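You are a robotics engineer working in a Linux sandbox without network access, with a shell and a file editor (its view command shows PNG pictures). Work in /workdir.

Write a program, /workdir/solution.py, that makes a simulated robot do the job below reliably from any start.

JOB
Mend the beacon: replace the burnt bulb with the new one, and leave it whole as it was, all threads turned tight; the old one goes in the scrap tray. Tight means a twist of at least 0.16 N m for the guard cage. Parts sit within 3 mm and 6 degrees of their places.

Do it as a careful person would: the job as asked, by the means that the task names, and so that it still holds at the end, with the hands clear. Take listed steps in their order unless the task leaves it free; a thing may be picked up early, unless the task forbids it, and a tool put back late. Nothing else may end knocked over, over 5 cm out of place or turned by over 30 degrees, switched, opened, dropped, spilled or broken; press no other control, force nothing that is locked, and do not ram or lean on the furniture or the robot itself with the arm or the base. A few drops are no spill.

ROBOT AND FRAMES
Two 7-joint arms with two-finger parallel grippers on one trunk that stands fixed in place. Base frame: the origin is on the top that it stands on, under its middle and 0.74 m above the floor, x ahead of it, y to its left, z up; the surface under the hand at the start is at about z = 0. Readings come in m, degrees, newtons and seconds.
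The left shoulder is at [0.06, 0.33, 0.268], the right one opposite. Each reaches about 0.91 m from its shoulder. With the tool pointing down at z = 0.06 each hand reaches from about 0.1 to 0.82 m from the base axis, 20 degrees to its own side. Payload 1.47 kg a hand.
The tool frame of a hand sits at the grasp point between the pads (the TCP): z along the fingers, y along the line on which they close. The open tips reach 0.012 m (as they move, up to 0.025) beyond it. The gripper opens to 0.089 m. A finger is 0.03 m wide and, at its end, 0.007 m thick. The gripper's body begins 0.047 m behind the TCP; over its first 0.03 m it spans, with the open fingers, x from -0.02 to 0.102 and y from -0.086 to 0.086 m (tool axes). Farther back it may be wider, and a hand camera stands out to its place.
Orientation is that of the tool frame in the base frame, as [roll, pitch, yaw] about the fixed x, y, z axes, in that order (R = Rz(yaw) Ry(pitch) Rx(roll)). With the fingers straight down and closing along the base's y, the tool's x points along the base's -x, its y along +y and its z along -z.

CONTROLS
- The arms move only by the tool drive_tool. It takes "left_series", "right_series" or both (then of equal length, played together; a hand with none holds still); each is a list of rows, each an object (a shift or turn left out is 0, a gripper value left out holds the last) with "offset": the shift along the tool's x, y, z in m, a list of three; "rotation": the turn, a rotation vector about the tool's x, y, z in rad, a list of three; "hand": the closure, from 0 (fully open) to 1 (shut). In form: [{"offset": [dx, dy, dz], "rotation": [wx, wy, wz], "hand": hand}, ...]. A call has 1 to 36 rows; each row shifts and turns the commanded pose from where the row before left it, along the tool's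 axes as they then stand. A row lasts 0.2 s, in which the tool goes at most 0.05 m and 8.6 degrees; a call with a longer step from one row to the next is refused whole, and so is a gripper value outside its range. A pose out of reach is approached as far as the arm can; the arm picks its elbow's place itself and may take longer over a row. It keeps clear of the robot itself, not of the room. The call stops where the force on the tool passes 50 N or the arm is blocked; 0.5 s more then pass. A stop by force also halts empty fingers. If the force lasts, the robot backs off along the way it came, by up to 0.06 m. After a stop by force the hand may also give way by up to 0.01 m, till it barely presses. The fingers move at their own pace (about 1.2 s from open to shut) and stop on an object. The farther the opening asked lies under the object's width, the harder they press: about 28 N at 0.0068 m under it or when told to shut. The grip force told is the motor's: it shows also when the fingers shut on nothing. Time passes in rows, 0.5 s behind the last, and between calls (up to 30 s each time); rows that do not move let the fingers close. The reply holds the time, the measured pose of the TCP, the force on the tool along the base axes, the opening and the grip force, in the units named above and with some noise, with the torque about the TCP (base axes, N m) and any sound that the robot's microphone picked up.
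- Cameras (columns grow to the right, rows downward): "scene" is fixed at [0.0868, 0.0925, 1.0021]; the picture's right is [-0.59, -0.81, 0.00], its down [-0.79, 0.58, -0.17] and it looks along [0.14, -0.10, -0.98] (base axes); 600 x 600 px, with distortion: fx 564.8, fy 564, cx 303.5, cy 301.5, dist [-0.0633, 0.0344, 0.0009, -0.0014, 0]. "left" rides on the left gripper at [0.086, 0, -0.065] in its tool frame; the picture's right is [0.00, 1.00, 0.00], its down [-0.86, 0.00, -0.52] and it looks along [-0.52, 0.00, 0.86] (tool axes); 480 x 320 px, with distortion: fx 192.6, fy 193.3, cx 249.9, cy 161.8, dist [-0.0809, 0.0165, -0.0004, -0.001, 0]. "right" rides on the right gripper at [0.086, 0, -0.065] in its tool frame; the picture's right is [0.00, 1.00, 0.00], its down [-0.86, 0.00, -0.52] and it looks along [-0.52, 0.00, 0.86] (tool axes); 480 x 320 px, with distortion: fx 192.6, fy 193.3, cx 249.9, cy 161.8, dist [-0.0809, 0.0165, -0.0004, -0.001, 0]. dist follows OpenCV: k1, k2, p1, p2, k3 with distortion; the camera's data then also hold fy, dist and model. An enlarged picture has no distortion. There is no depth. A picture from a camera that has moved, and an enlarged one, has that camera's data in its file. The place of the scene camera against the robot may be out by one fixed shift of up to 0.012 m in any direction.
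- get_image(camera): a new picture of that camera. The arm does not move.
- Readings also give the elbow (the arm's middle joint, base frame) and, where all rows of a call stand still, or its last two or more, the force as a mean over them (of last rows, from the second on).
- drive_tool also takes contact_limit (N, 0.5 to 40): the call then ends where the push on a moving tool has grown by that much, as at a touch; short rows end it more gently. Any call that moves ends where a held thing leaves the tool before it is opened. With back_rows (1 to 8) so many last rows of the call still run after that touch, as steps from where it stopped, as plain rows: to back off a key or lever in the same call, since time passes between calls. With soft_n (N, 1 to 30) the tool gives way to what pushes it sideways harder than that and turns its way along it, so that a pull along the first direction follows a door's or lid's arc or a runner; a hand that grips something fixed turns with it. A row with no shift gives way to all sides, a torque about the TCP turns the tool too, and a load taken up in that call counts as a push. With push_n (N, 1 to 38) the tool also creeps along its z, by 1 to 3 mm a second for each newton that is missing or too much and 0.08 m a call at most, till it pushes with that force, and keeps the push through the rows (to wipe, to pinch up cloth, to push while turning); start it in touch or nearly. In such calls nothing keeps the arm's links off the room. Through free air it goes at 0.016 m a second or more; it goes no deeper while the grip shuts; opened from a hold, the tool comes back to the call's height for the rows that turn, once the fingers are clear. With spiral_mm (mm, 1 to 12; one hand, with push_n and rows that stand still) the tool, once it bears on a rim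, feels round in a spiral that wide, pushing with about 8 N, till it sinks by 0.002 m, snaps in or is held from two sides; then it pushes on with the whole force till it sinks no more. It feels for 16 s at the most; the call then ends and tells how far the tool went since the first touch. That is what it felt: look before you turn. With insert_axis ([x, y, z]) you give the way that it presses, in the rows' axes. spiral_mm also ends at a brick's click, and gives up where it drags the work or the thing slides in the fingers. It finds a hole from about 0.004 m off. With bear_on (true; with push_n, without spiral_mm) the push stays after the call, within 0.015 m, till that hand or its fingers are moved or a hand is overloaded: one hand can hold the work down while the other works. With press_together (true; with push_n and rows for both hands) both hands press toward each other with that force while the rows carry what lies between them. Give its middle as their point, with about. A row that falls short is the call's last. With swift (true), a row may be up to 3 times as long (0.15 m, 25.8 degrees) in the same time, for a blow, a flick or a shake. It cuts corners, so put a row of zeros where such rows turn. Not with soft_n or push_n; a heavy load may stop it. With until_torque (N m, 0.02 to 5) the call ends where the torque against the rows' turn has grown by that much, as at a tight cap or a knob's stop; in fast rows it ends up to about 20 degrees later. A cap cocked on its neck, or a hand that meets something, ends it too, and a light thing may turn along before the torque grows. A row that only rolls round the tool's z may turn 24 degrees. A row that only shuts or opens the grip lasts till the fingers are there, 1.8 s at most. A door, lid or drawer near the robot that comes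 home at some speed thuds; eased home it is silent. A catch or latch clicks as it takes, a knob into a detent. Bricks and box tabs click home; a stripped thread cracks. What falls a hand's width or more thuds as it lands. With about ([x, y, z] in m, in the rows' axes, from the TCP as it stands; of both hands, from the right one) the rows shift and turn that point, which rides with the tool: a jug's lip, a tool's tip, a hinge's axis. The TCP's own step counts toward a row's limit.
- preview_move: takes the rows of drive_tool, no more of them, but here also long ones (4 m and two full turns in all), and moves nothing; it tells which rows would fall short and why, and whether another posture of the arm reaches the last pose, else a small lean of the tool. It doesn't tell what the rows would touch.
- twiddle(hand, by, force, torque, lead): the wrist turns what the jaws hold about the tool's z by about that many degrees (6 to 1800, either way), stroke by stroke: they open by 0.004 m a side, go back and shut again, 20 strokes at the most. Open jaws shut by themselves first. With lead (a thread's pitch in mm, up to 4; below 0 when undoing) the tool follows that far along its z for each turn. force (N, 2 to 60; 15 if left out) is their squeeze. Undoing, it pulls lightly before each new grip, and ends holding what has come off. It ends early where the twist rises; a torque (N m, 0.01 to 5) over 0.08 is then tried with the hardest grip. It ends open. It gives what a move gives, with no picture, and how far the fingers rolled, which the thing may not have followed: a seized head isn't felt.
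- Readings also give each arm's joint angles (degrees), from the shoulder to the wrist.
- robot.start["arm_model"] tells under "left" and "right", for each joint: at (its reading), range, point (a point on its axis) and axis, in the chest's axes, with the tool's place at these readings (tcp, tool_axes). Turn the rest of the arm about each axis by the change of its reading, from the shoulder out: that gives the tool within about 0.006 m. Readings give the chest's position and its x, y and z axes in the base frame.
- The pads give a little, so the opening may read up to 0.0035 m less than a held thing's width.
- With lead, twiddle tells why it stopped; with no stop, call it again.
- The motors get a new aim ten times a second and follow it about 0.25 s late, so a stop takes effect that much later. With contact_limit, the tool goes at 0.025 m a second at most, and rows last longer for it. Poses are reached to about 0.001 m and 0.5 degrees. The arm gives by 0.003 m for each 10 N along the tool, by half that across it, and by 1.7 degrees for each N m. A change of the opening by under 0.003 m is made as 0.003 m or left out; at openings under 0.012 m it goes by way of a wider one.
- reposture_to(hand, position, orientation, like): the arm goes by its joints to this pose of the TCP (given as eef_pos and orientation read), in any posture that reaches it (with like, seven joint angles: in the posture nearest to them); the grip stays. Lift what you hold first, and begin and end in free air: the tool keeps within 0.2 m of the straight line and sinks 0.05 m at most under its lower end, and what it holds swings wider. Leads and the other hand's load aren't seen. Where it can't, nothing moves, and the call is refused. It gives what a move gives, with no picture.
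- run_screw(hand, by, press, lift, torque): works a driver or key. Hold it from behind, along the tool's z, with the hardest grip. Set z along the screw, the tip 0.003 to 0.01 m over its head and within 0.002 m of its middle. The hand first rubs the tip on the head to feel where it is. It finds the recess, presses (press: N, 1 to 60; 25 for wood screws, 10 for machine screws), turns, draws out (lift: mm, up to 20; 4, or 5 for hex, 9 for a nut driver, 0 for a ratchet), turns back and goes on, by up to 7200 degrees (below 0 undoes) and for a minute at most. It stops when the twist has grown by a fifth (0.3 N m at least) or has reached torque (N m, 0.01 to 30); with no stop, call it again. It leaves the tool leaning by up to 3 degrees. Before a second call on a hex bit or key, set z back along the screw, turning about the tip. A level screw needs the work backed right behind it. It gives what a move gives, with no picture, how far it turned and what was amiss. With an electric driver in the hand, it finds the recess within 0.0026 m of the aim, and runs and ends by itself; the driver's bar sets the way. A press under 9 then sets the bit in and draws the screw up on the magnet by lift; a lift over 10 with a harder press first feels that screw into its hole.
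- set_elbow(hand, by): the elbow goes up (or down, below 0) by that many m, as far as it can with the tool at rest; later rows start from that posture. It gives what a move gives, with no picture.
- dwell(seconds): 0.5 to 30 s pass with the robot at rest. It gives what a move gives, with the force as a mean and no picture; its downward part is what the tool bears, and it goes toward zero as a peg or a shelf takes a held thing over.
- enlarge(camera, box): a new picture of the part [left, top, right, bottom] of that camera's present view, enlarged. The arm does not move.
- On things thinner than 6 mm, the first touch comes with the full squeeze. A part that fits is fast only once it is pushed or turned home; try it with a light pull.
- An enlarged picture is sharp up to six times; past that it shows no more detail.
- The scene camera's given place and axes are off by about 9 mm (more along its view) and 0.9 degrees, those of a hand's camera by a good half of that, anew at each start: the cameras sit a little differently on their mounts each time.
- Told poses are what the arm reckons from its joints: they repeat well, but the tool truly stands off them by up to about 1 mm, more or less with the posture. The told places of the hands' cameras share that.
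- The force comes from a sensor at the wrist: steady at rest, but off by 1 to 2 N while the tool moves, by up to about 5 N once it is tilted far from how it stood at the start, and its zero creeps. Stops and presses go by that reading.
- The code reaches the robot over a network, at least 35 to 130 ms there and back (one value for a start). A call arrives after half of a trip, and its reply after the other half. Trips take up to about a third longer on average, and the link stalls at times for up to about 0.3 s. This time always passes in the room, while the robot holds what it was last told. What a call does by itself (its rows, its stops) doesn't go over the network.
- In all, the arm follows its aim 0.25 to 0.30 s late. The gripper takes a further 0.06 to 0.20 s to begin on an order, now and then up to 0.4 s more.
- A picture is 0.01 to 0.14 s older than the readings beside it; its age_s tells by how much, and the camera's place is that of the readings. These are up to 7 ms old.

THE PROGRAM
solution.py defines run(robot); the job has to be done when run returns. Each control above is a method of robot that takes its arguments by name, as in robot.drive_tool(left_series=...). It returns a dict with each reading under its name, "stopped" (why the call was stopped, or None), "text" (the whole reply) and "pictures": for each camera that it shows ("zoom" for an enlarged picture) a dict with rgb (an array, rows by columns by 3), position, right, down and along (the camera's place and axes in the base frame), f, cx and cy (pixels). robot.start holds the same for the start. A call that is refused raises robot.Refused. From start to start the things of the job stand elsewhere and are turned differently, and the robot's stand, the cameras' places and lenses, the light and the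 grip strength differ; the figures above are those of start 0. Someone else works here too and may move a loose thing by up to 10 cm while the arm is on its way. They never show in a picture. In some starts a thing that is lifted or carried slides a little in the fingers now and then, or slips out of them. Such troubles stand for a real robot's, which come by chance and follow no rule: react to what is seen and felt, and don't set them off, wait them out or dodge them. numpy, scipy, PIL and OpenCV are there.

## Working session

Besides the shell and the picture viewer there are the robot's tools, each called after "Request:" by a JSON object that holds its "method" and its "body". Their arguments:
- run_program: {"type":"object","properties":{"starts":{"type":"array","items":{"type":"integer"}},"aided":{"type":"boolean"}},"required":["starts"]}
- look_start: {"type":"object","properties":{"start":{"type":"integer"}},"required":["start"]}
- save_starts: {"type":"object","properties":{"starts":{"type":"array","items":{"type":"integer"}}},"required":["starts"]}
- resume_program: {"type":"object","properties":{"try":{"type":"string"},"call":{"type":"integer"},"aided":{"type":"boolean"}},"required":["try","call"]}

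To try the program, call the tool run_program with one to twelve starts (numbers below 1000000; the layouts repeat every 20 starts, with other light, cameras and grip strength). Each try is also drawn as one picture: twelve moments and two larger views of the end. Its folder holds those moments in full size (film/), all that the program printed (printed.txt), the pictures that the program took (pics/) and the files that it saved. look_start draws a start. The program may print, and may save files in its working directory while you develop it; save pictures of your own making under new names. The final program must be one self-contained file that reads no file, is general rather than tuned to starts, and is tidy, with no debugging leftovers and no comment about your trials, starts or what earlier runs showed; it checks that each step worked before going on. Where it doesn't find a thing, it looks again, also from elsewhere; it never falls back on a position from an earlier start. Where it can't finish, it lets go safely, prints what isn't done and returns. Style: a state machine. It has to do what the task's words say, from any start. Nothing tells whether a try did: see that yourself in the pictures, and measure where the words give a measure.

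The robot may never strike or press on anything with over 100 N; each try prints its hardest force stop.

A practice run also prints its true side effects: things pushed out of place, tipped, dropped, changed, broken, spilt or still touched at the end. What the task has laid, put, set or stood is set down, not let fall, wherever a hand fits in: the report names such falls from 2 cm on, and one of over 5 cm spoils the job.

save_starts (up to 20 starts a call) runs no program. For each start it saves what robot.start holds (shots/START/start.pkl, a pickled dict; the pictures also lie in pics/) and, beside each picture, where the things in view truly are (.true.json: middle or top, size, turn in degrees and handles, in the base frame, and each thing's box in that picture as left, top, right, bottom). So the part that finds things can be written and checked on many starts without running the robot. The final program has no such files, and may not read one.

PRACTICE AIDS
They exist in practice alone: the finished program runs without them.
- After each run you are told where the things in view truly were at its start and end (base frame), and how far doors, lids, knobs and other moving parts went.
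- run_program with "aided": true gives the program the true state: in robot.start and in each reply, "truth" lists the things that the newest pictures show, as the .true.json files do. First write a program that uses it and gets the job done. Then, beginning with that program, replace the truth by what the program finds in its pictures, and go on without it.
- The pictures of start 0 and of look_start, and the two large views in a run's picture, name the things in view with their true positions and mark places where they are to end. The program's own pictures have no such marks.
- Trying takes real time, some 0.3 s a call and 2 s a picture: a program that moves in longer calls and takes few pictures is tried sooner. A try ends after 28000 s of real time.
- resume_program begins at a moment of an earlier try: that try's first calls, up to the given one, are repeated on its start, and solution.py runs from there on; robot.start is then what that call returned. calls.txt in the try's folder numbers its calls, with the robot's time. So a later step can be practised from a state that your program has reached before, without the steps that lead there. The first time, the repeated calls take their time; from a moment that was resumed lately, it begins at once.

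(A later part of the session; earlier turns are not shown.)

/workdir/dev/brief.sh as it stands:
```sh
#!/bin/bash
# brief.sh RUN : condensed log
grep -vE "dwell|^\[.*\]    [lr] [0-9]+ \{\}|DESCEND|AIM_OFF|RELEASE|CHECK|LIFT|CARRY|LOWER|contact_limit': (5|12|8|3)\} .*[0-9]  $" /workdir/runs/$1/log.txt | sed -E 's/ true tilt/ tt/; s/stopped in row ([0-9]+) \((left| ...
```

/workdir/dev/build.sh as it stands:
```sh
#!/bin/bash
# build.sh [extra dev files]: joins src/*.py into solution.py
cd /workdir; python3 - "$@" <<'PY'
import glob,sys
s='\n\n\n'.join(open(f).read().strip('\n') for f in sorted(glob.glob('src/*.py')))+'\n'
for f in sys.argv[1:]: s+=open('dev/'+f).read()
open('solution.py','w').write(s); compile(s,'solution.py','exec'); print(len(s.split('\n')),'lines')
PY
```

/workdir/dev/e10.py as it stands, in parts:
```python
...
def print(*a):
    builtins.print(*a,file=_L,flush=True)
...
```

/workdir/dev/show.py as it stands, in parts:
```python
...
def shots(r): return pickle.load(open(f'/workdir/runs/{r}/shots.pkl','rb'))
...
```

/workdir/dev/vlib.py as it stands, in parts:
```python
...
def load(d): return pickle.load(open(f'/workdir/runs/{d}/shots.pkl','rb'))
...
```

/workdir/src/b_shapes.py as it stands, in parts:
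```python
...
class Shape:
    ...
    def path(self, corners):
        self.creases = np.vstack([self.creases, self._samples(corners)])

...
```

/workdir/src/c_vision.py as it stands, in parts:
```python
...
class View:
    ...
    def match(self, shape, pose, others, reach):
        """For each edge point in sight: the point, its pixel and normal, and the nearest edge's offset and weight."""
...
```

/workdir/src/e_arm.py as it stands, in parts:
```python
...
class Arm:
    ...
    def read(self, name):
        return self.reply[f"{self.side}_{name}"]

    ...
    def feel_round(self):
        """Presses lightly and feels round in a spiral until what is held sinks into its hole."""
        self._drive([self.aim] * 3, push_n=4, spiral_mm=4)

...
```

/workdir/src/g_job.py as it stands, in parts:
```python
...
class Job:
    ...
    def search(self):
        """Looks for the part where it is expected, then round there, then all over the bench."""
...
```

View /workdir/runs/024_start22/film.png

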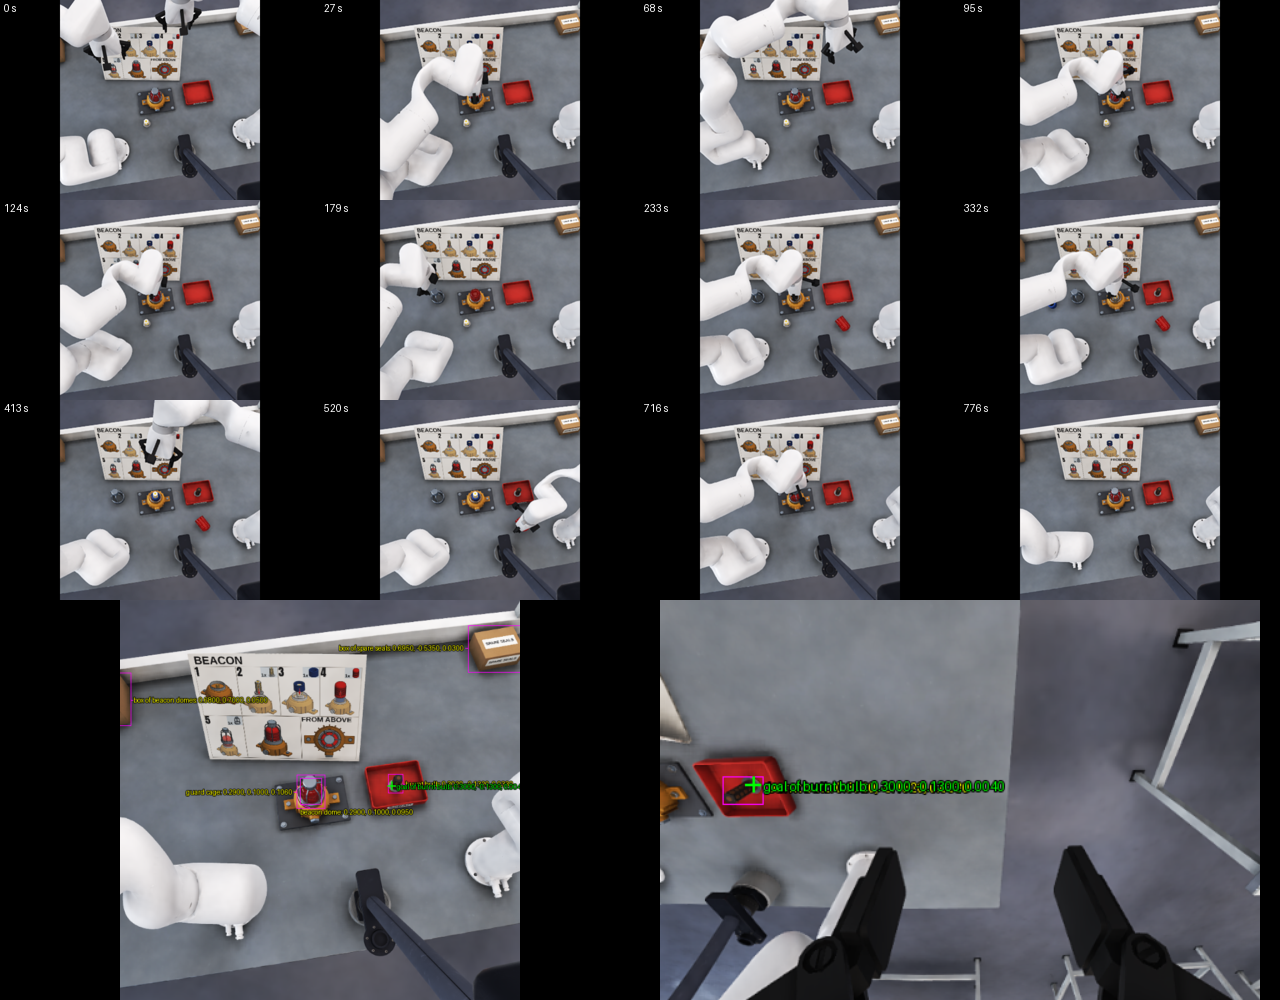

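View /workdir/runs/024_start23/film.png

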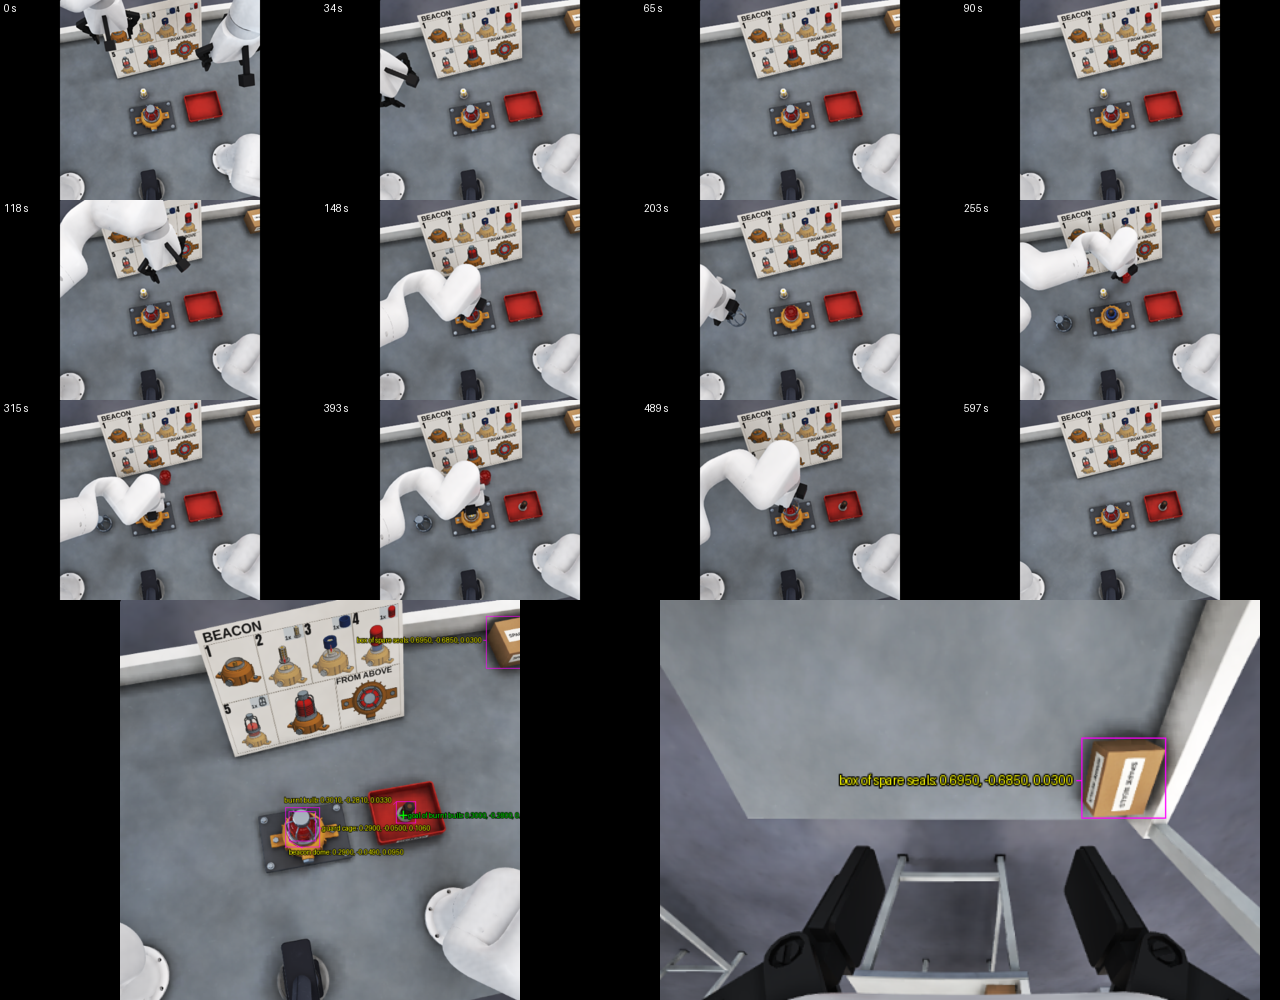

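```bash
cd /workdir; ls runs/024_start22 runs/024_start22/film; head -30 runs/024_start22/calls.txt | cut -c1-200; grep -c dwell runs/024_start22/calls.txt
```

```text
runs/024_start22:
calls.txt
film
film.png
pics
printed.txt
solution.py

runs/024_start22/film:
00_0s.png
01_27s.png
02_68s.png
03_95s.png
04_124s.png
05_179s.png
06_233s.png
07_332s.png
08_413s.png
09_520s.png
10_716s.png
11_776s.png
1 0.3 s preview_move
2 6.1 s drive_tool
3 6.2 s preview_move
4 9.0 s drive_tool
5 9.1 s enlarge
6 10.5 s preview_move
7 13.1 s drive_tool
8 13.2 s enlarge
9 13.4 s preview_move
10 16.8 s drive_tool
11 16.9 s enlarge
12 17.1 s preview_move
13 21.3 s drive_tool
14 21.4 s enlarge
15 21.7 s preview_move
16 25.9 s drive_tool
17 25.9 s enlarge
18 27.4 s preview_move
19 35.0 s drive_tool
20 35.1 s enlarge
21 39.3 s preview_move
22 41.9 s drive_tool
23 41.9 s enlarge
24 48.4 s preview_move
25 50.0 s drive_tool
26 50.1 s enlarge
27 54.7 s preview_move
28 56.3 s drive_tool
29 56.3 s enlarge
30 61.3 s preview_move
20
```

```bash
cd /workdir && ls runs/024_start22/pics | grep png | tr '\n' ' '; awk '$2>175 && $2<240' runs/024_start22/calls.txt | tr '\n' ';'; cat runs/024_start22/printed.txt
```

```text
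000_left.png 000_right.png 000_scene.png 006_zoom.png 010_zoom.png 013_zoom.png 017_zoom.png 020_zoom.png 025_zoom.png 029_zoom.png 033_zoom.png 037_zoom.png 041_zoom.png 046_zoom.png 050_zoom.png 051_zoom.png 055_zoom.png 058_zoom.png 063_zoom.png 098_zoom.png 101_zoom.png 110_zoom.png 115_zoom.png 122_zoom.png 130_zoom.png 131_zoom.png 134_zoom.png 151_zoom.png 158_zoom.png 161_zoom.png 170_zoom.png 176_zoom.png 182_zoom.png 186_zoom.png 187_zoom.png 196_zoom.png 199_zoom.png 203_zoom.png 207_zoom.png 210_zoom.png 217_zoom.png 221_zoom.png 225_zoom.png 233_zoom.png 234_zoom.png 237_zoom.png 240_zoom.png 243_zoom.png 248_zoom.png 251_zoom.png 255_zoom.png 262_zoom.png 284_zoom.png 287_zoom.png 290_zoom.png 293_zoom.png 296_zoom.png 303_zoom.png 314_zoom.png 318_zoom.png 321_zoom.png 333_zoom.png 336_zoom.png 337_zoom.png 338_zoom.png 339_zoom.png 340_zoom.png 344_zoom.png 347_zoom.png 348_zoom.png 351_zoom.png 355_zoom.png 356_zoom.png 359_zoom.png 362_zoom.png 372_zoom.png 388_zoom.png 391_zoom.png 394_zoom.png 402_zoom.png 460_zoom.png 471_zoom.png 474_zoom.png 478_zoom.png 487_zoom.png 490_zoom.png 494_zoom.png 497_zoom.png 500_zoom.png 507_zoom.png 512_zoom.png 516_zoom.png 519_zoom.png 523_zoom.png 531_zoom.png 534_zoom.png 574_zoom.png 577_zoom.png 578_zoom.png 85 175.1 s drive_tool;86 177.4 s drive_tool;87 177.5 s enlarge;88 179.1 s drive_tool;89 179.2 s preview_move;90 182.2 s drive_tool;91 182.2 s enlarge;92 182.7 s preview_move;93 183.8 s drive_tool;94 187.4 s drive_tool;95 188.8 s drive_tool;96 192.4 s drive_tool;97 192.5 s enlarge;98 193.2 s preview_move;99 194.7 s drive_tool;100 196.1 s drive_tool;101 198.1 s drive_tool;102 198.2 s preview_move;103 205.7 s drive_tool;104 205.7 s enlarge;105 206.3 s enlarge;106 206.6 s preview_move;107 210.4 s drive_tool;108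 210.4 s enlarge;109 210.7 s preview_move;110 210.8 s preview_move;111 211.0 s preview_move;112 211.1 s preview_move;113 211.2 s preview_move;114 211.3 s preview_move;115 211.4 s preview_move;116 211.5 s preview_move;117 211.6 s preview_move;118 211.7 s preview_move;119 211.8 s preview_move;120 211.8 s preview_move;121 219.1 s drive_tool;122 219.3 s preview_move;123 222.9 s drive_tool;124 222.9 s enlarge;125 223.3 s preview_move;126 224.5 s drive_tool;127 228.1 s drive_tool;128 230.1 s drive_tool;129 233.4 s drive_tool;130 233.5 s enlarge;131 234.2 s preview_move;132 239.6 s drive_tool;133 239.6 s enlarge;The beacon is mended; the cage was turned to 0.30 N m.
```

```bash
cd /workdir && dev/build.sh harness.py
```

```text
1703 lines
```

Request:
{"method": "run_program", "body": {"starts": [22], "aided": true}}

```text
start 22: the program ran to its end; ended at 556 s after 291 calls; force stops 0; side effects: none; picture: runs/025_start22/film.png
truly, at the start (base frame, m): bulb middle [0.175, 0.163, 0.029], turned 152.0 degrees; beacon dome middle [0.29, 0.1, 0.095], turned -90.0 degrees; guard cage middle [0.29, 0.1, 0.106], turned -90.0 degrees; scrap tray top [0.3, -0.13, 0.004], turned -90.0 degrees; leaflet middle [0.521, 0.143, 0.133], turned -100.0 degrees; scrap tray middle [0.3, -0.13, 0.015], turned -90.0 degrees
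truly, at the end (base frame, m): beacon dome middle [0.29, 0.1, 0.095], turned -87.0 degrees; guard cage middle [0.29, 0.1, 0.106], turned -26.0 degrees; burnt bulb middle [0.299, -0.129, 0.033], turned -90.0 degrees; scrap tray top [0.3, -0.13, 0.004], turned -90.0 degrees; box of beacon domes middle [0.68, 0.7, 0.05], turned -87.0 degrees; box of spare seals middle [0.695, -0.535, 0.03], turned -86.0 degrees
The beacon is mended; the cage was turned to 0.29 N m.
```

```bash
cd /workdir && dev/brief.sh 025_start22 170 | sed -n 1,110p; python3 - <<'E'
import cv2,numpy as np
ims=[cv2.resize(cv2.imread(f'runs/024_start22/pics/{k:03d}_zoom.png'),(600,400)) for k in (110,115,122,130,131,134)]
cv2.imwrite('my/z.png',np.vstack([np.hstack(ims[:3]),np.hstack(ims[3:])]))
E
```

```text
[  0    0.0] SURVEY   left elbow (70.0 523.1 494.2)
[  5    8.9]   find_flat #0 1.1s beacon 0.76 (284.3 101.9 0.0) tilt 0.0 yaw -90
[  5    8.9] CALIBRATE   left elbow (125.1 361.1 557.0)
[ 17   25.7]   calibrate #4 1.3s 4 views 0.76 mount (0.8 2.7 2.1) [-0.2  -0.42  0.06] beacon (289.2 100.3 0.0) tilt 0.0 yaw -90
[ 17   25.7] TAKE_STOCK   left elbow (-61.9 389.0 532.9)
[ 20   34.9]   find_flat #5 4.3s leaflet 0.80 (520.9 138.5 0.0) tilt 0.0 yaw -100 ERR (-0.1 -4.5) tt 0 yaw -100.0
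[ 23   42.1]   find_flat #6 5.8s leaflet 0.63 (521.2 154.0 -0.0) tilt 0.0 yaw -100 ERR (0.2 11.0) tt 0 yaw -100.0
[ 26   49.8]   find_flat #7 4.2s leaflet 0.65 (518.8 135.0 0.0) tilt 0.0 yaw -100 ERR (-2.2 -8.0) tt 0 yaw -100.0
[ 29   56.0]   find_flat #8 4.3s leaflet 0.71 (518.9 135.7 0.0) tilt 0.0 yaw -100 ERR (-2.1 -7.3) tt 0 yaw -100.0
[ 32   63.1]   find_flat #9 0.7s scrap tray 0.73 (298.5 -129.6 0.0) tilt 0.0 yaw 90 ERR (-1.5 0.4) tt 0 yaw -90.0
[ 35   67.1]   find_flat #10 0.7s scrap tray 0.94 (299.0 -129.8 0.0) tilt 0.0 yaw 90 ERR (-1.0 0.2) tt 0 yaw -90.0
[ 35   67.1] SEARCH new bulb  left elbow (203.0 307.1 527.8)
[ 38   71.2]   candidates #11 3.9s new bulb [0] 0.48 (291.8 42.1 29.1) tilt 0.7 yaw -0 ERR (116.8 -120.9 0.1) tt 0 yaw 152.0 | 0.47 (174.0 163.4 29.1) tilt 0.1 yaw -18 ER
[ 39   71.2]   confirm #12 0.4s new bulb 0.30 (292.1 43.3 29.1) tilt 0.6 yaw 62 ERR (117.1 -119.7 0.1) tt 0 yaw 152.0
[ 45   84.3]   pinpoint #14 12.3s new bulb 0.19 (287.1 37.0 5.5) tilt 3.9 yaw 31 ERR (112.1 -126.0 -23.5) tt 0 yaw 152.0
[ 46   84.3]   confirm #15 0.5s new bulb 0.54 (174.3 163.2 29.2) tilt 0.8 yaw 34 ERR (-0.7 0.2 0.2) tt 0 yaw 152.0
[ 52  104.8]   pinpoint #17 0.5s new bulb 0.72 (174.3 163.6 28.7) tilt 0.2 yaw 32 ERR (-0.7 0.6 -0.3) tt 0 yaw 152.0
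[ 52  104.8] APPROACH guard cage TABLE left elbow (78.8 577.0 432.9)
[ 56  109.5]   confirm #18 0.7s guard cage 0.63 (289.3 100.3 106.0) tilt 0.1 yaw -90 ERR (-0.7 0.3 -0.0) tt 0 yaw -90.0
[ 59  115.5] UNSCREW guard cage TABLE left elbow (145.9 486.9 506.0)
[ 84  174.3]   in_hand #19 1.6s guard cage 0.68 hold (0.6 0.1 108.4) swing 0.3 | (288.8 99.9 193.6) tilt 0.3 yaw 133 ERR (-1.2 -0.1 -0.4) tt 1 yaw -47.0
[ 87  180.1]   in_hand #20 0.8s guard cage 0.68 hold (0.8 0.0 108.3) swing 0.4 | (339.5 299.5 157.3) tilt 0.5 yaw 136 ERR (-0.5 0.5 -0.7) tt 1 yaw -44.0
[ 92  195.9]    l 23 {'cl': 3} p=(340.3 299.8 108.1) F=[0.3, 0.9, -0.2] Tz=0.0 w=0.0316 j7=91.8 e=0.53 STOP16  
[ 95  199.5]   confirm #21 0.2s guard cage 0.71 (339.8 300.4 47.6) tilt 0.2 yaw 136 ERR (-1.2 0.4 -0.4) tt 0 yaw -44.0
[ 95  199.5] APPROACH dome TABLE left elbow (-36.0 482.0 505.0)
[ 99  204.2]   confirm #22 0.1s dome 0.81 (289.0 100.3 95.5) tilt 0.1 yaw -90 ERR (-1.0 0.3 0.5) tt 0 yaw -90.0
[105  214.6]   in_hand #23 0.4s dome 0.81 hold (-0.0 0.1 70.4) swing 0.1 | (289.4 100.5 150.7) tilt 0.4 yaw -90 ERR (-0.6 -0.5 -0.3) tt 0 yaw -87.0
[108  218.9]   in_hand #24 0.2s dome 0.84 hold (-0.2 0.1 70.2) swing 0.1 | (180.3 -40.9 148.3) tilt 0.4 yaw -100 ERR (-0.7 0.1 0.3) tt 1 yaw -97.0
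[112  233.6]    l 24 {'cl': 3} p=(181.1 -39.5 69.5) F=[-0.1, 0.7, 0.4] Tz=0.01 w=0.0505 j7=101.9 e=0.56 STOP18  
[115  237.3]   confirm #25 0.0s dome 0.88 (180.6 -39.3 37.6) tilt 0.2 yaw -100 ERR (-0.4 0.7 0.6) tt 0 yaw -97.0
[115  237.3] APPROACH holding collar TABLE left elbow (69.1 325.8 566.1)
[119  243.2]   confirm #26 0.1s holding collar 0.80 (289.3 99.9 75.5) tilt 0.0 yaw -90 ERR (-0.7 -0.1 0.5) tt 0 yaw -90.0
[125  253.9]   in_hand #27 0.3s holding collar 0.87 hold (-0.3 0.2 36.1) swing 0.3 | (289.3 100.0 143.3) tilt 0.4 yaw -90 ERR (-0.7 -0.0 -0.7) tt 0 yaw -90.0
[129  260.8]   in_hand #28 0.2s holding collar 0.86 hold (-0.3 0.3 36.3) swing 0.4 | (379.4 440.4 120.9) tilt 0.1 yaw -99 ERR (-0.6 0.4 -0.1) tt 0 yaw -99.0
[133  275.2]    l 24 {'cl': 3} p=(381.0 438.2 35.5) F=[0.3, 0.9, -0.1] Tz=0.0 w=0.0403 j7=-64.3 e=0.49 STOP18  
[136  279.0]   confirm #29 0.1s holding collar 0.72 (380.6 439.0 12.9) tilt 0.2 yaw -99 ERR (-0.4 -0.0 -0.1) tt 0 yaw -100.0
[136  279.0] APPROACH burnt bulb TRAY left elbow (-14.0 517.9 485.8)
[142  285.7]   confirm #30 0.4s burnt bulb 0.72 (289.4 99.9 87.0) tilt 0.1 yaw -90 ERR (-0.6 -0.1 0.0) tt 0 yaw -90.0
[148  294.6]   in_hand #31 1.0s burnt bulb 0.66 hold (0.2 0.3 45.6) swing 1.5 | (290.4 98.7 118.5) tilt 1.3 yaw -90 ERR (0.4 -0.3 0.5) tt 0 yaw -90.0
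[151  300.1]   in_hand #32 0.8s burnt bulb 0.61 hold (0.3 0.3 45.6) swing 1.5 | (298.8 -130.7 139.7) tilt 1.6 yaw -90 ERR (-0.2 -0.7 0.7) tt 0 yaw -90.0
[152  300.1]   find_flat #33 0.6s scrap tray 0.90 (300.3 -130.8 0.0) tilt 0.0 yaw 90 ERR (0.3 -0.8) tt 0 yaw -90.0
[157  317.0]    l 24 {'cl': 3} p=(299.5 -129.8 49.6) F=[0.3, 0.7, -0.3] Tz=-0.02 w=0.0215 j7=-11.0 e=0.51 STOP17  
[160  320.8]   confirm #34 0.2s burnt bulb 0.73 (299.1 -129.9 33.5) tilt 0.1 yaw -90 ERR (0.1 -0.9 0.5) tt 0 yaw -90.0
[160  320.8] APPROACH new bulb SOCKET left elbow (86.1 193.9 531.9)
[163  325.0]   confirm #35 0.3s new bulb 0.76 (174.5 163.4 29.3) tilt 0.1 yaw 32 ERR (-0.5 0.4 0.3) tt 0 yaw 152.0
[167  330.3]   between_jaws #36 0.0s new bulb 0.66 (174.7 163.0 29.1) tilt 0.8 yaw 32 ERR (-0.3 0.0 0.1) tt 0 yaw 152.0
[170  333.9]   in_hand #37 0.9s new bulb 0.73 hold (-0.7 -0.0 47.4) swing 0.2 | (173.9 163.7 58.5) tilt 0.2 yaw 32 ERR (-0.1 0.7 -0.5) tt 0 yaw 153.0
[173  339.1]   in_hand #38 0.8s new bulb 0.69 hold (-0.8 -0.0 47.5) swing 0.2 | (289.9 100.8 140.0) tilt 0.4 yaw 30 ERR (-0.1 -0.2 -0.0) tt 0 yaw 151.0
[173  339.1]   sight_beacon #38 0.0s (289.6 100.4 0.0) tilt 0.0 yaw -90
[177  350.3]    l 25 {'cl': 3} p=(290.4 98.2 104.7) F=[0.3, 1.1, 0.2] Tz=0.0 w=0.0215 j7=1.4 e=0.56 STOP18  
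[180  353.9]   confirm #39 0.3s new bulb 0.71 (289.4 99.4 87.0) tilt 0.1 yaw -89 ERR (-0.6 0.4 -0.0) tt 0 yaw 151.0
[180  353.9] APPROACH holding collar SOCKET left elbow (75.0 444.9 542.1)
[185  360.7]   confirm #40 0.1s holding collar 0.79 (380.6 438.8 13.0) tilt 0.3 yaw -99 ERR (-0.4 -0.2 0.0) tt 0 yaw -100.0
[189  365.9]   between_jaws #41 0.0s holding collar 0.83 (380.7 438.6 12.9) tilt 0.4 yaw -99 ERR (-0.3 -0.4 -0.1) tt 0 yaw -100.0
[192  370.0]   in_hand #42 0.2s holding collar 0.87 hold (0.1 0.1 36.1) swing 0.4 | (380.9 439.1 43.1) tilt 0.1 yaw -100 ERR (-0.1 0.1 0.1) tt 0 yaw -99.0
[196  377.7]   in_hand #43 0.3s holding collar 0.87 hold (-0.0 0.1 36.3) swing 0.3 | (291.4 99.4 158.0) tilt 0.6 yaw -90 ERR (-0.6 0.4 -1.0) tt 0 yaw -90.0
[196  377.7]   sight_beacon #43 0.0s (289.6 100.4 0.0) tilt 0.0 yaw -90
[199  389.8]    l 25 {'cl': 3} p=(290.4 99.5 97.8) F=[-0.3, 0.7, 0.0] Tz=0.01 w=0.0403 j7=15.9 e=0.56 STOP19  
[202  393.6]   confirm #44 0.1s holding collar 0.73 (288.9 100.2 75.6) tilt 0.1 yaw -90 ERR (-0.1 0.2 0.6) tt 0 yaw -89.0
[202  393.6] APPROACH dome SOCKET left elbow (59.1 429.0 549.0)
[206  397.8]   confirm #45 0.1s dome 0.83 (180.5 -39.4 37.6) tilt 0.4 yaw -100 ERR (-0.5 0.6 0.6) tt 0 yaw -97.0
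[210  403.0]   between_jaws #46 0.0s dome 0.79 (180.5 -39.9 37.2) tilt 1.0 yaw -100 ERR (-0.5 0.1 0.2) tt 0 yaw -97.0
[213  406.9]   in_hand #47 0.3s dome 0.72 hold (-0.5 0.2 53.6) swing 0.4 | (180.2 -39.5 66.6) tilt 0.1 yaw -100 ERR (-0.8 0.5 -0.4) tt 0 yaw -97.0
[216  412.1]   in_hand #48 0.4s dome 0.67 hold (-0.7 0.2 53.7) swing 0.4 | (290.2 99.8 183.2) tilt 0.3 yaw -90 ERR (-0.8 0.8 0.2) tt 0 yaw -87.0
[216  412.1]   sight_beacon #48 0.0s (289.5 100.3 0.0) tilt 0.0 yaw -90
[219  424.4]    l 24 {'cl': 3} p=(290.8 99.7 110.7) F=[0.1, 0.9, 0.2] Tz=0.0 w=0.0508 j7=17.4 e=0.56 STOP18  
[222  428.2]   confirm #49 0.1s dome 0.88 (289.6 100.1 95.4) tilt 0.1 yaw -90 ERR (-0.4 0.1 0.4) tt 0 yaw -87.0
[222  428.2] APPROACH guard cage SOCKET left elbow (58.0 436.1 545.8)
[226  432.8]   confirm #50 0.2s guard cage 0.70 (339.9 300.5 47.8) tilt 0.2 yaw 136 ERR (-1.1 0.5 -0.2) tt 0 yaw -44.0
[230  438.1]   between_jaws #51 0.0s guard cage 0.71 (340.1 300.6 48.0) tilt 0.2 yaw 136 ERR (-0.9 0.6 0.0) tt 0 yaw -44.0
[233  442.2]   in_hand #52 0.8s guard cage 0.70 hold (0.4 0.9 105.4) swing 0.5 | (339.8 300.5 78.0) tilt 0.5 yaw 136 ERR (-0.2 0.5 -0.0) tt 0 yaw -44.0
[237  449.4]   in_hand #53 1.4s guard cage 0.68 hold (0.3 0.9 105.5) swing 0.5 | (288.3 101.9 212.1) tilt 0.7 yaw 150 ERR (-0.7 0.9 0.1) tt 1 yaw -31.0
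[237  449.4]   sight_beacon #53 0.1s (289.4 100.7 0.0) tilt 0.0 yaw -90
[240  463.8]    l 25 {'cl': 3} p=(290.1 100.1 169.5) F=[-2.2, -0.8, -0.4] Tz=-0.01 w=0.0316 j7=52.0 e=0.55 STOP17  
[244  468.5]   confirm #54 0.6s guard cage 0.72 (289.2 100.3 111.9) tilt 0.2 yaw 149 ERR (-0.8 0.3 -0.1) tt 0 yaw -31.0
[244  468.5] APPROACH guard cage TIGHTEN left elbow (21.0 429.1 545.9)
[247  470.9]   confirm #55 0.6s guard cage 0.70 (289.3 100.3 111.9) tilt 0.2 yaw 149 ERR (-0.7 0.3 -0.1) tt 0 yaw -31.0
[250  476.8] TIGHTEN guard cage TIGHTEN left elbow (36.0 408.2 553.9)
[253  484.0]    l 19 {'push_n': 4, 'until_torque': 0.12} p=(288.7 99.8 167.2) F=[-6.5, 0.6, 3.6] Tz=0.03 w=0.0319 j7=-100.8 e=0.54  
[257  495.3]    l 19 {'push_n': 4, 'until_torque': 0.12} p=(289.2 99.9 165.1) F=[-6.4, 3.8, 4.8] Tz=0.04 w=0.0313 j7=-114.7 e=0.55  
[263  508.0]    l 19 {'push_n': 4, 'until_torque': 0.12} p=(289.0 99.7 164.2) F=[-6.4, 2.8, 4.7] Tz=0.04 w=0.0316 j7=-115.4 e=0.55  
[270  521.7]    l 19 {'push_n': 4, 'until_torque': 0.12} p=(288.9 99.9 163.2) F=[-6.6, -0.4, 2.9] Tz=0.03 w=0.0316 j7=-114.3 e=0.55  
[277  534.8]    l 19 {'push_n': 4, 'until_torque': 0.12} p=(289.8 100.0 162.6) F=[-0.7, 1.6, 0.0] Tz=-0.06 w=0.0313 j7=-63.5 e=0.56 STOP16 the torque grew by  
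[285  542.4]   confirm #56 0.6s guard cage 0.66 (289.4 100.5 106.0) tilt 0.1 yaw -87 ERR (-0.6 0.5 -0.0) tt 0 yaw -26.0
[285  542.4] REVIEW guard cage TIGHTEN left elbow (12.0 418.0 548.1)
[288  546.5]   find_flat #57 0.6s scrap tray 0.93 (299.0 -130.7 0.0) tilt 0.0 yaw 90 ERR (-1.0 -0.7) tt 0 yaw -90.0
[289  546.5]   confirm #58 0.2s burnt bulb 0.72 (298.3 -129.8 33.8) tilt 0.1 yaw -30 ERR (-0.7 -0.8 0.8) tt 0 yaw -90.0
[289  546.5] RETIRE burnt bulb TIGHTEN left elbow (117.0 220.0 539.1)
[291  555.5] REPORT burnt bulb TIGHTEN left elbow (51.0 373.1 563.0)
[291  555.5] END moves 9 upsets 0 handovers 0 twist 0.29 trouble None cpu 69
```

View /workdir/my/z.png

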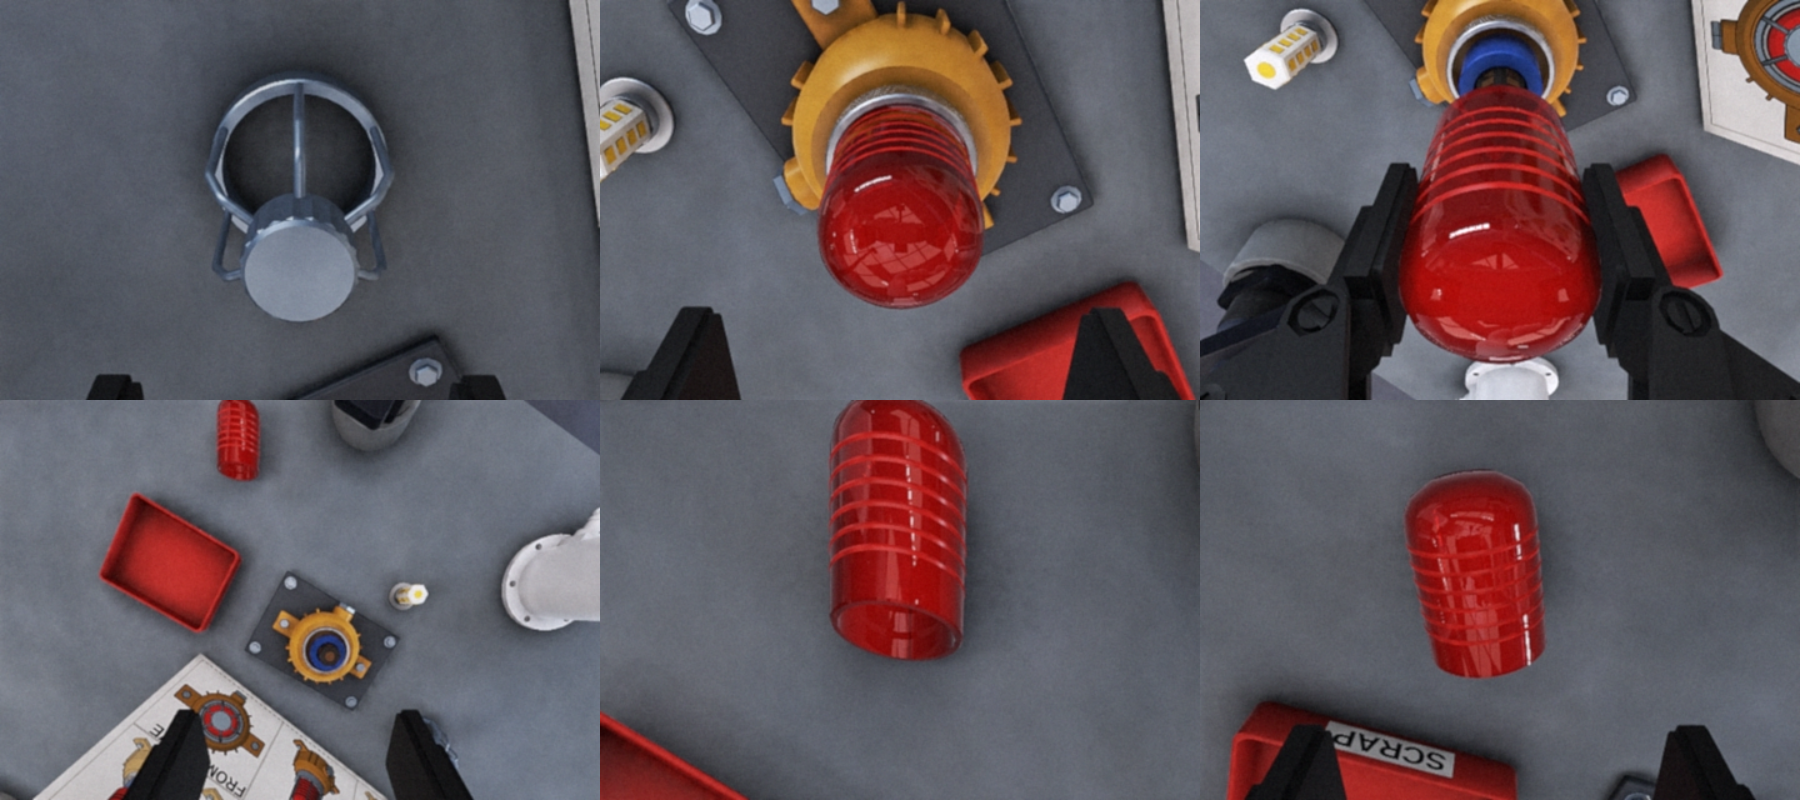

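```bash
cd /workdir && ls runs/025_start22/pics | grep png | tr '\n' ' '; python3 - <<'E'
import cv2,numpy as np,pickle
S=pickle.load(open('runs/025_start22/shots.pkl','rb'))
ims=[cv2.resize(cv2.imread('runs/024_start22/pics/122_zoom.png'),(600,400))]+[cv2.resize(S[k]['picture']['rgb'][...,::-1],(600,400)) for k in (23,47)]
cv2.imwrite('my/z.png',np.hstack(ims))
E
```

```text
000_left.png 000_right.png 000_scene.png 006_zoom.png 010_zoom.png 013_zoom.png 017_zoom.png 020_zoom.png 025_zoom.png 029_zoom.png 033_zoom.png 037_zoom.png 041_zoom.png 045_zoom.png 048_zoom.png 049_zoom.png 053_zoom.png 057_zoom.png 058_zoom.png 062_zoom.png 066_zoom.png 070_zoom.png 105_zoom.png 109_zoom.png 118_zoom.png 123_zoom.png 130_zoom.png 133_zoom.png 141_zoom.png 146_zoom.png 152_zoom.png 157_zoom.png 165_zoom.png 171_zoom.png 178_zoom.png 181_zoom.png 182_zoom.png 191_zoom.png 194_zoom.png 199_zoom.png 202_zoom.png 205_zoom.png 213_zoom.png 218_zoom.png 222_zoom.png 226_zoom.png 230_zoom.png 237_zoom.png 241_zoom.png 245_zoom.png 248_zoom.png 252_zoom.png 258_zoom.png 262_zoom.png 267_zoom.png 270_zoom.png 274_zoom.png 282_zoom.png 285_zoom.png 326_zoom.png 329_zoom.png 330_zoom.png 
```

View /workdir/my/z.png

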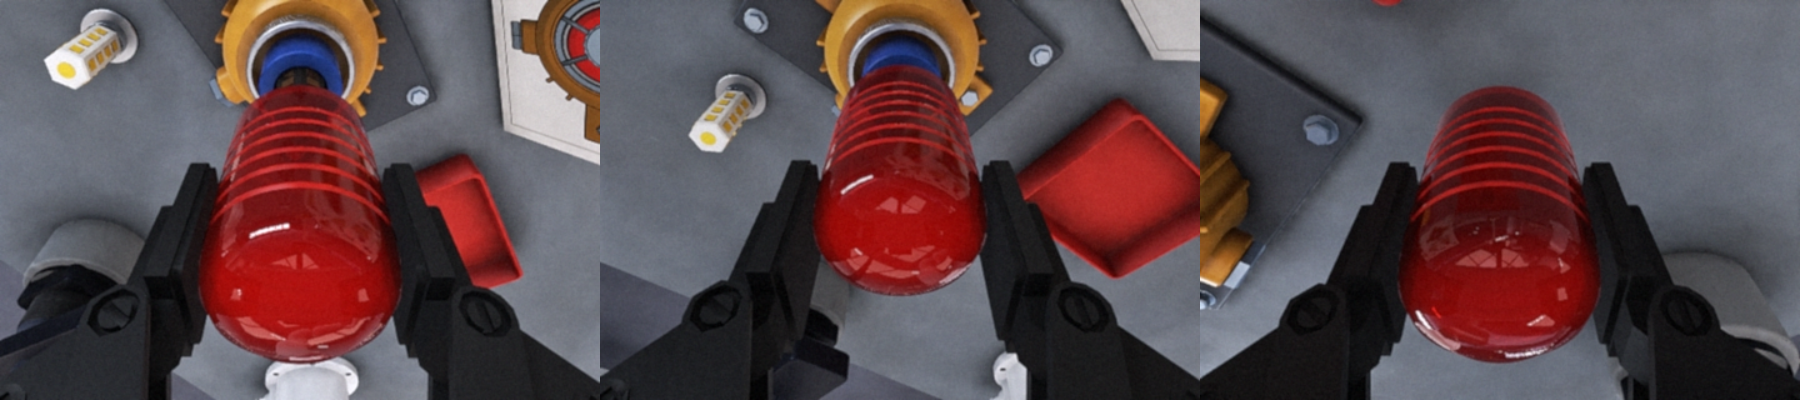

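```bash
cd /workdir && cat > dev/odd.py <<'E'
"""odd.py PREFIX : one paragraph per run with what was out of the ordinary"""
import sys,glob,re,os
import numpy as np
for d in sorted(glob.glob(f'/workdir/runs/{sys.argv[1]}*'),key=lambda d:(d[:-len(d.split('start')[-1])],int(d.split('start')[-1]))):
    if not os.path.exists(d+'/log.txt'): continue
    L=open(d+'/log.txt').read().split('\n'); ev=[]; lows={}; lastin={}; rel=[]
    for l in L:
        m=re.match(r'\[ *(\d+) +([\d.]+)\] +(.*)',l)
        if not m:
            if l.strip(): ev.append(l.strip()[:90])
            continue
        n,t,r=m.groups(); w=r.split()
        if w[0] in('WITHDRAW','BACK_OUT','UPSET','CHANGE_ARM','RETRY_CARRY','GIVE_UP','SET_DOWN_HERE') or (w[0]=='SEARCH' and int(n)>55):
            ev.append(f"{n}:{w[0]} {' '.join(w[1:3]).replace('guard ','').replace('holding ','')}"+(' '+r.split(')')[-1][:40] if w[0] in('UPSET','GIVE_UP') else ''))
        if 'spiral_mm' in r: ev.append(f'{n}:spiral')
        if w[0] in('confirm','in_hand','between_jaws','pinpoint','calibrate'):
            q=re.search(r's (.*?) (\d\.\d\d) ',r); name,s=q.group(1).split()[-1] if w[0]!='calibrate' else '',float(q.group(2))
            name={'bulb':q.group(1)}.get(name,name)
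            e=re.search(r'ERR \((.*?)\)',r); e=np.array(e.group(1).split(),float) if e else np.zeros(3)
            if int(n)>55 or w[0]=='calibrate':
                if s<0.56 or (np.hypot(*e[:2])>2.2 or abs(e[-1])>2.2): ev.append(f"{n}:{w[0]}{w[1]} {name} {s} err{np.linalg.norm(e):.1f}")
            if w[0]=='in_hand':
                h=re.search(r'hold \((.*?)\) swing ([\d.]+)',r); z=float(h.group(1).split()[2]); sw=float(h.group(2))
                nom={'cage':105.5,'dome':53.6,'collar':36.2}.get(name,46.5)
                if (abs(z-nom)>4 or sw>2.5) and lastin.get(name)!=round(z/3): ev.append(f'{n}:slid {name} {z-nom:.0f}mm sw{sw:.0f}')
                lastin[name]=round(z/3)
        if w[0]=='END': print(os.path.basename(d),f't={t}',r[4:])
    if ev: print('    '+'; '.join(ev)[:int(sys.argv[2]) if len(sys.argv)>2 else 700])
E
python3 dev/odd.py 02
```

```text
020_start13 t=512.2 moves 9 upsets 0 handovers 0 twist 0.29000000000000004 trouble None cpu 46
    124:in_hand#24 burnt bulb 0.55 err2.0; 127:in_hand#25 burnt bulb 0.52 err1.9; 144:in_hand#30 new bulb 0.66 err2.9; 225:slid cage 6mm sw1
020_start14 t=762.5 moves 13 upsets 0 handovers 2 twist None trouble neither hand can reach the dome cpu 99
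    133:in_hand#25 burnt bulb 0.47 err0.7; 206:BACK_OUT new bulb; 207:RETRY_CARRY new bulb; 210:in_hand#45 new bulb 0.55 err0.9; 237:in_hand#52 new bulb 0.62 err2.4; 284:between_jaws#63 collar 0.89 err2.3; 287:in_hand#64 collar 0.86 err2.8; 295:confirm#66 collar 0.75 err2.7; 316:in_hand#72 dome 0.62 err3.0; 356:in_hand#82 dome 0.54 err1.0; 360:in_hand#83 dome 0.54 err1.6; 361:BACK_OUT dome SOCKET; 362:RETRY_CARRY dome TABLE; 371:SEARCH collar; 375:confirm#87 collar 0.72 err8.8; 414:in_hand#98 dome 0.65 err2.2; 426:in_hand#101 dome 0.53 err1.5; 442:in_hand#105 dome 0.65 err3.6; 442:slid dome -6mm sw30; 446:slid dome -8mm sw36; 448:BACK_OUT dome SOCKET; 449:RETRY_CARRY dome TABLE; 458:confirm#108 
020_start15 t=499.0 moves 9 upsets 0 handovers 0 twist 0.29 trouble None cpu 38
    75:confirm#14 cage 0.51 err0.6; 125:in_hand#24 burnt bulb 0.55 err1.4; 136:confirm#27 burnt bulb 0.62 err2.7; 264:confirm#52 burnt bulb 0.65 err3.0
020_start16 t=500.2 moves 9 upsets 0 handovers 0 twist 0.29000000000000004 trouble None cpu 43
    135:in_hand#26 burnt bulb 0.5 err0.9
023_start14 t=563.9 moves 9 upsets 0 handovers 0 twist 0.29000000000000004 trouble None cpu 65
    231:spiral
023_start17 t=559.5 moves 11 upsets 0 handovers 0 twist 0.29000000000000004 trouble None cpu 56
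    74:confirm#14 cage 0.51 err0.5; 164:between_jaws#34 collar 0.01 err94.1; 164:WITHDRAW collar; 165:SEARCH collar; 213:confirm#47 cage 0.43 err0.7; 213:SEARCH cage; 217:confirm#49 cage 0.5 err0.6
023_start18 t=513.3 moves 9 upsets 0 handovers 0 twist 0.29 trouble None cpu 42
023_start19 t=539.3 moves 9 upsets 0 handovers 0 twist 0.29 trouble None cpu 51
    84:confirm#14 cage 0.61 err2.8; 210:spiral; 264:confirm#51 cage 0.48 err0.8; 264:SEARCH cage; 268:confirm#53 cage 0.55 err3.7
025_start22 t=555.5 moves 9 upsets 0 handovers 0 twist 0.29 trouble None cpu 69
    105:slid dome 17mm sw0
```

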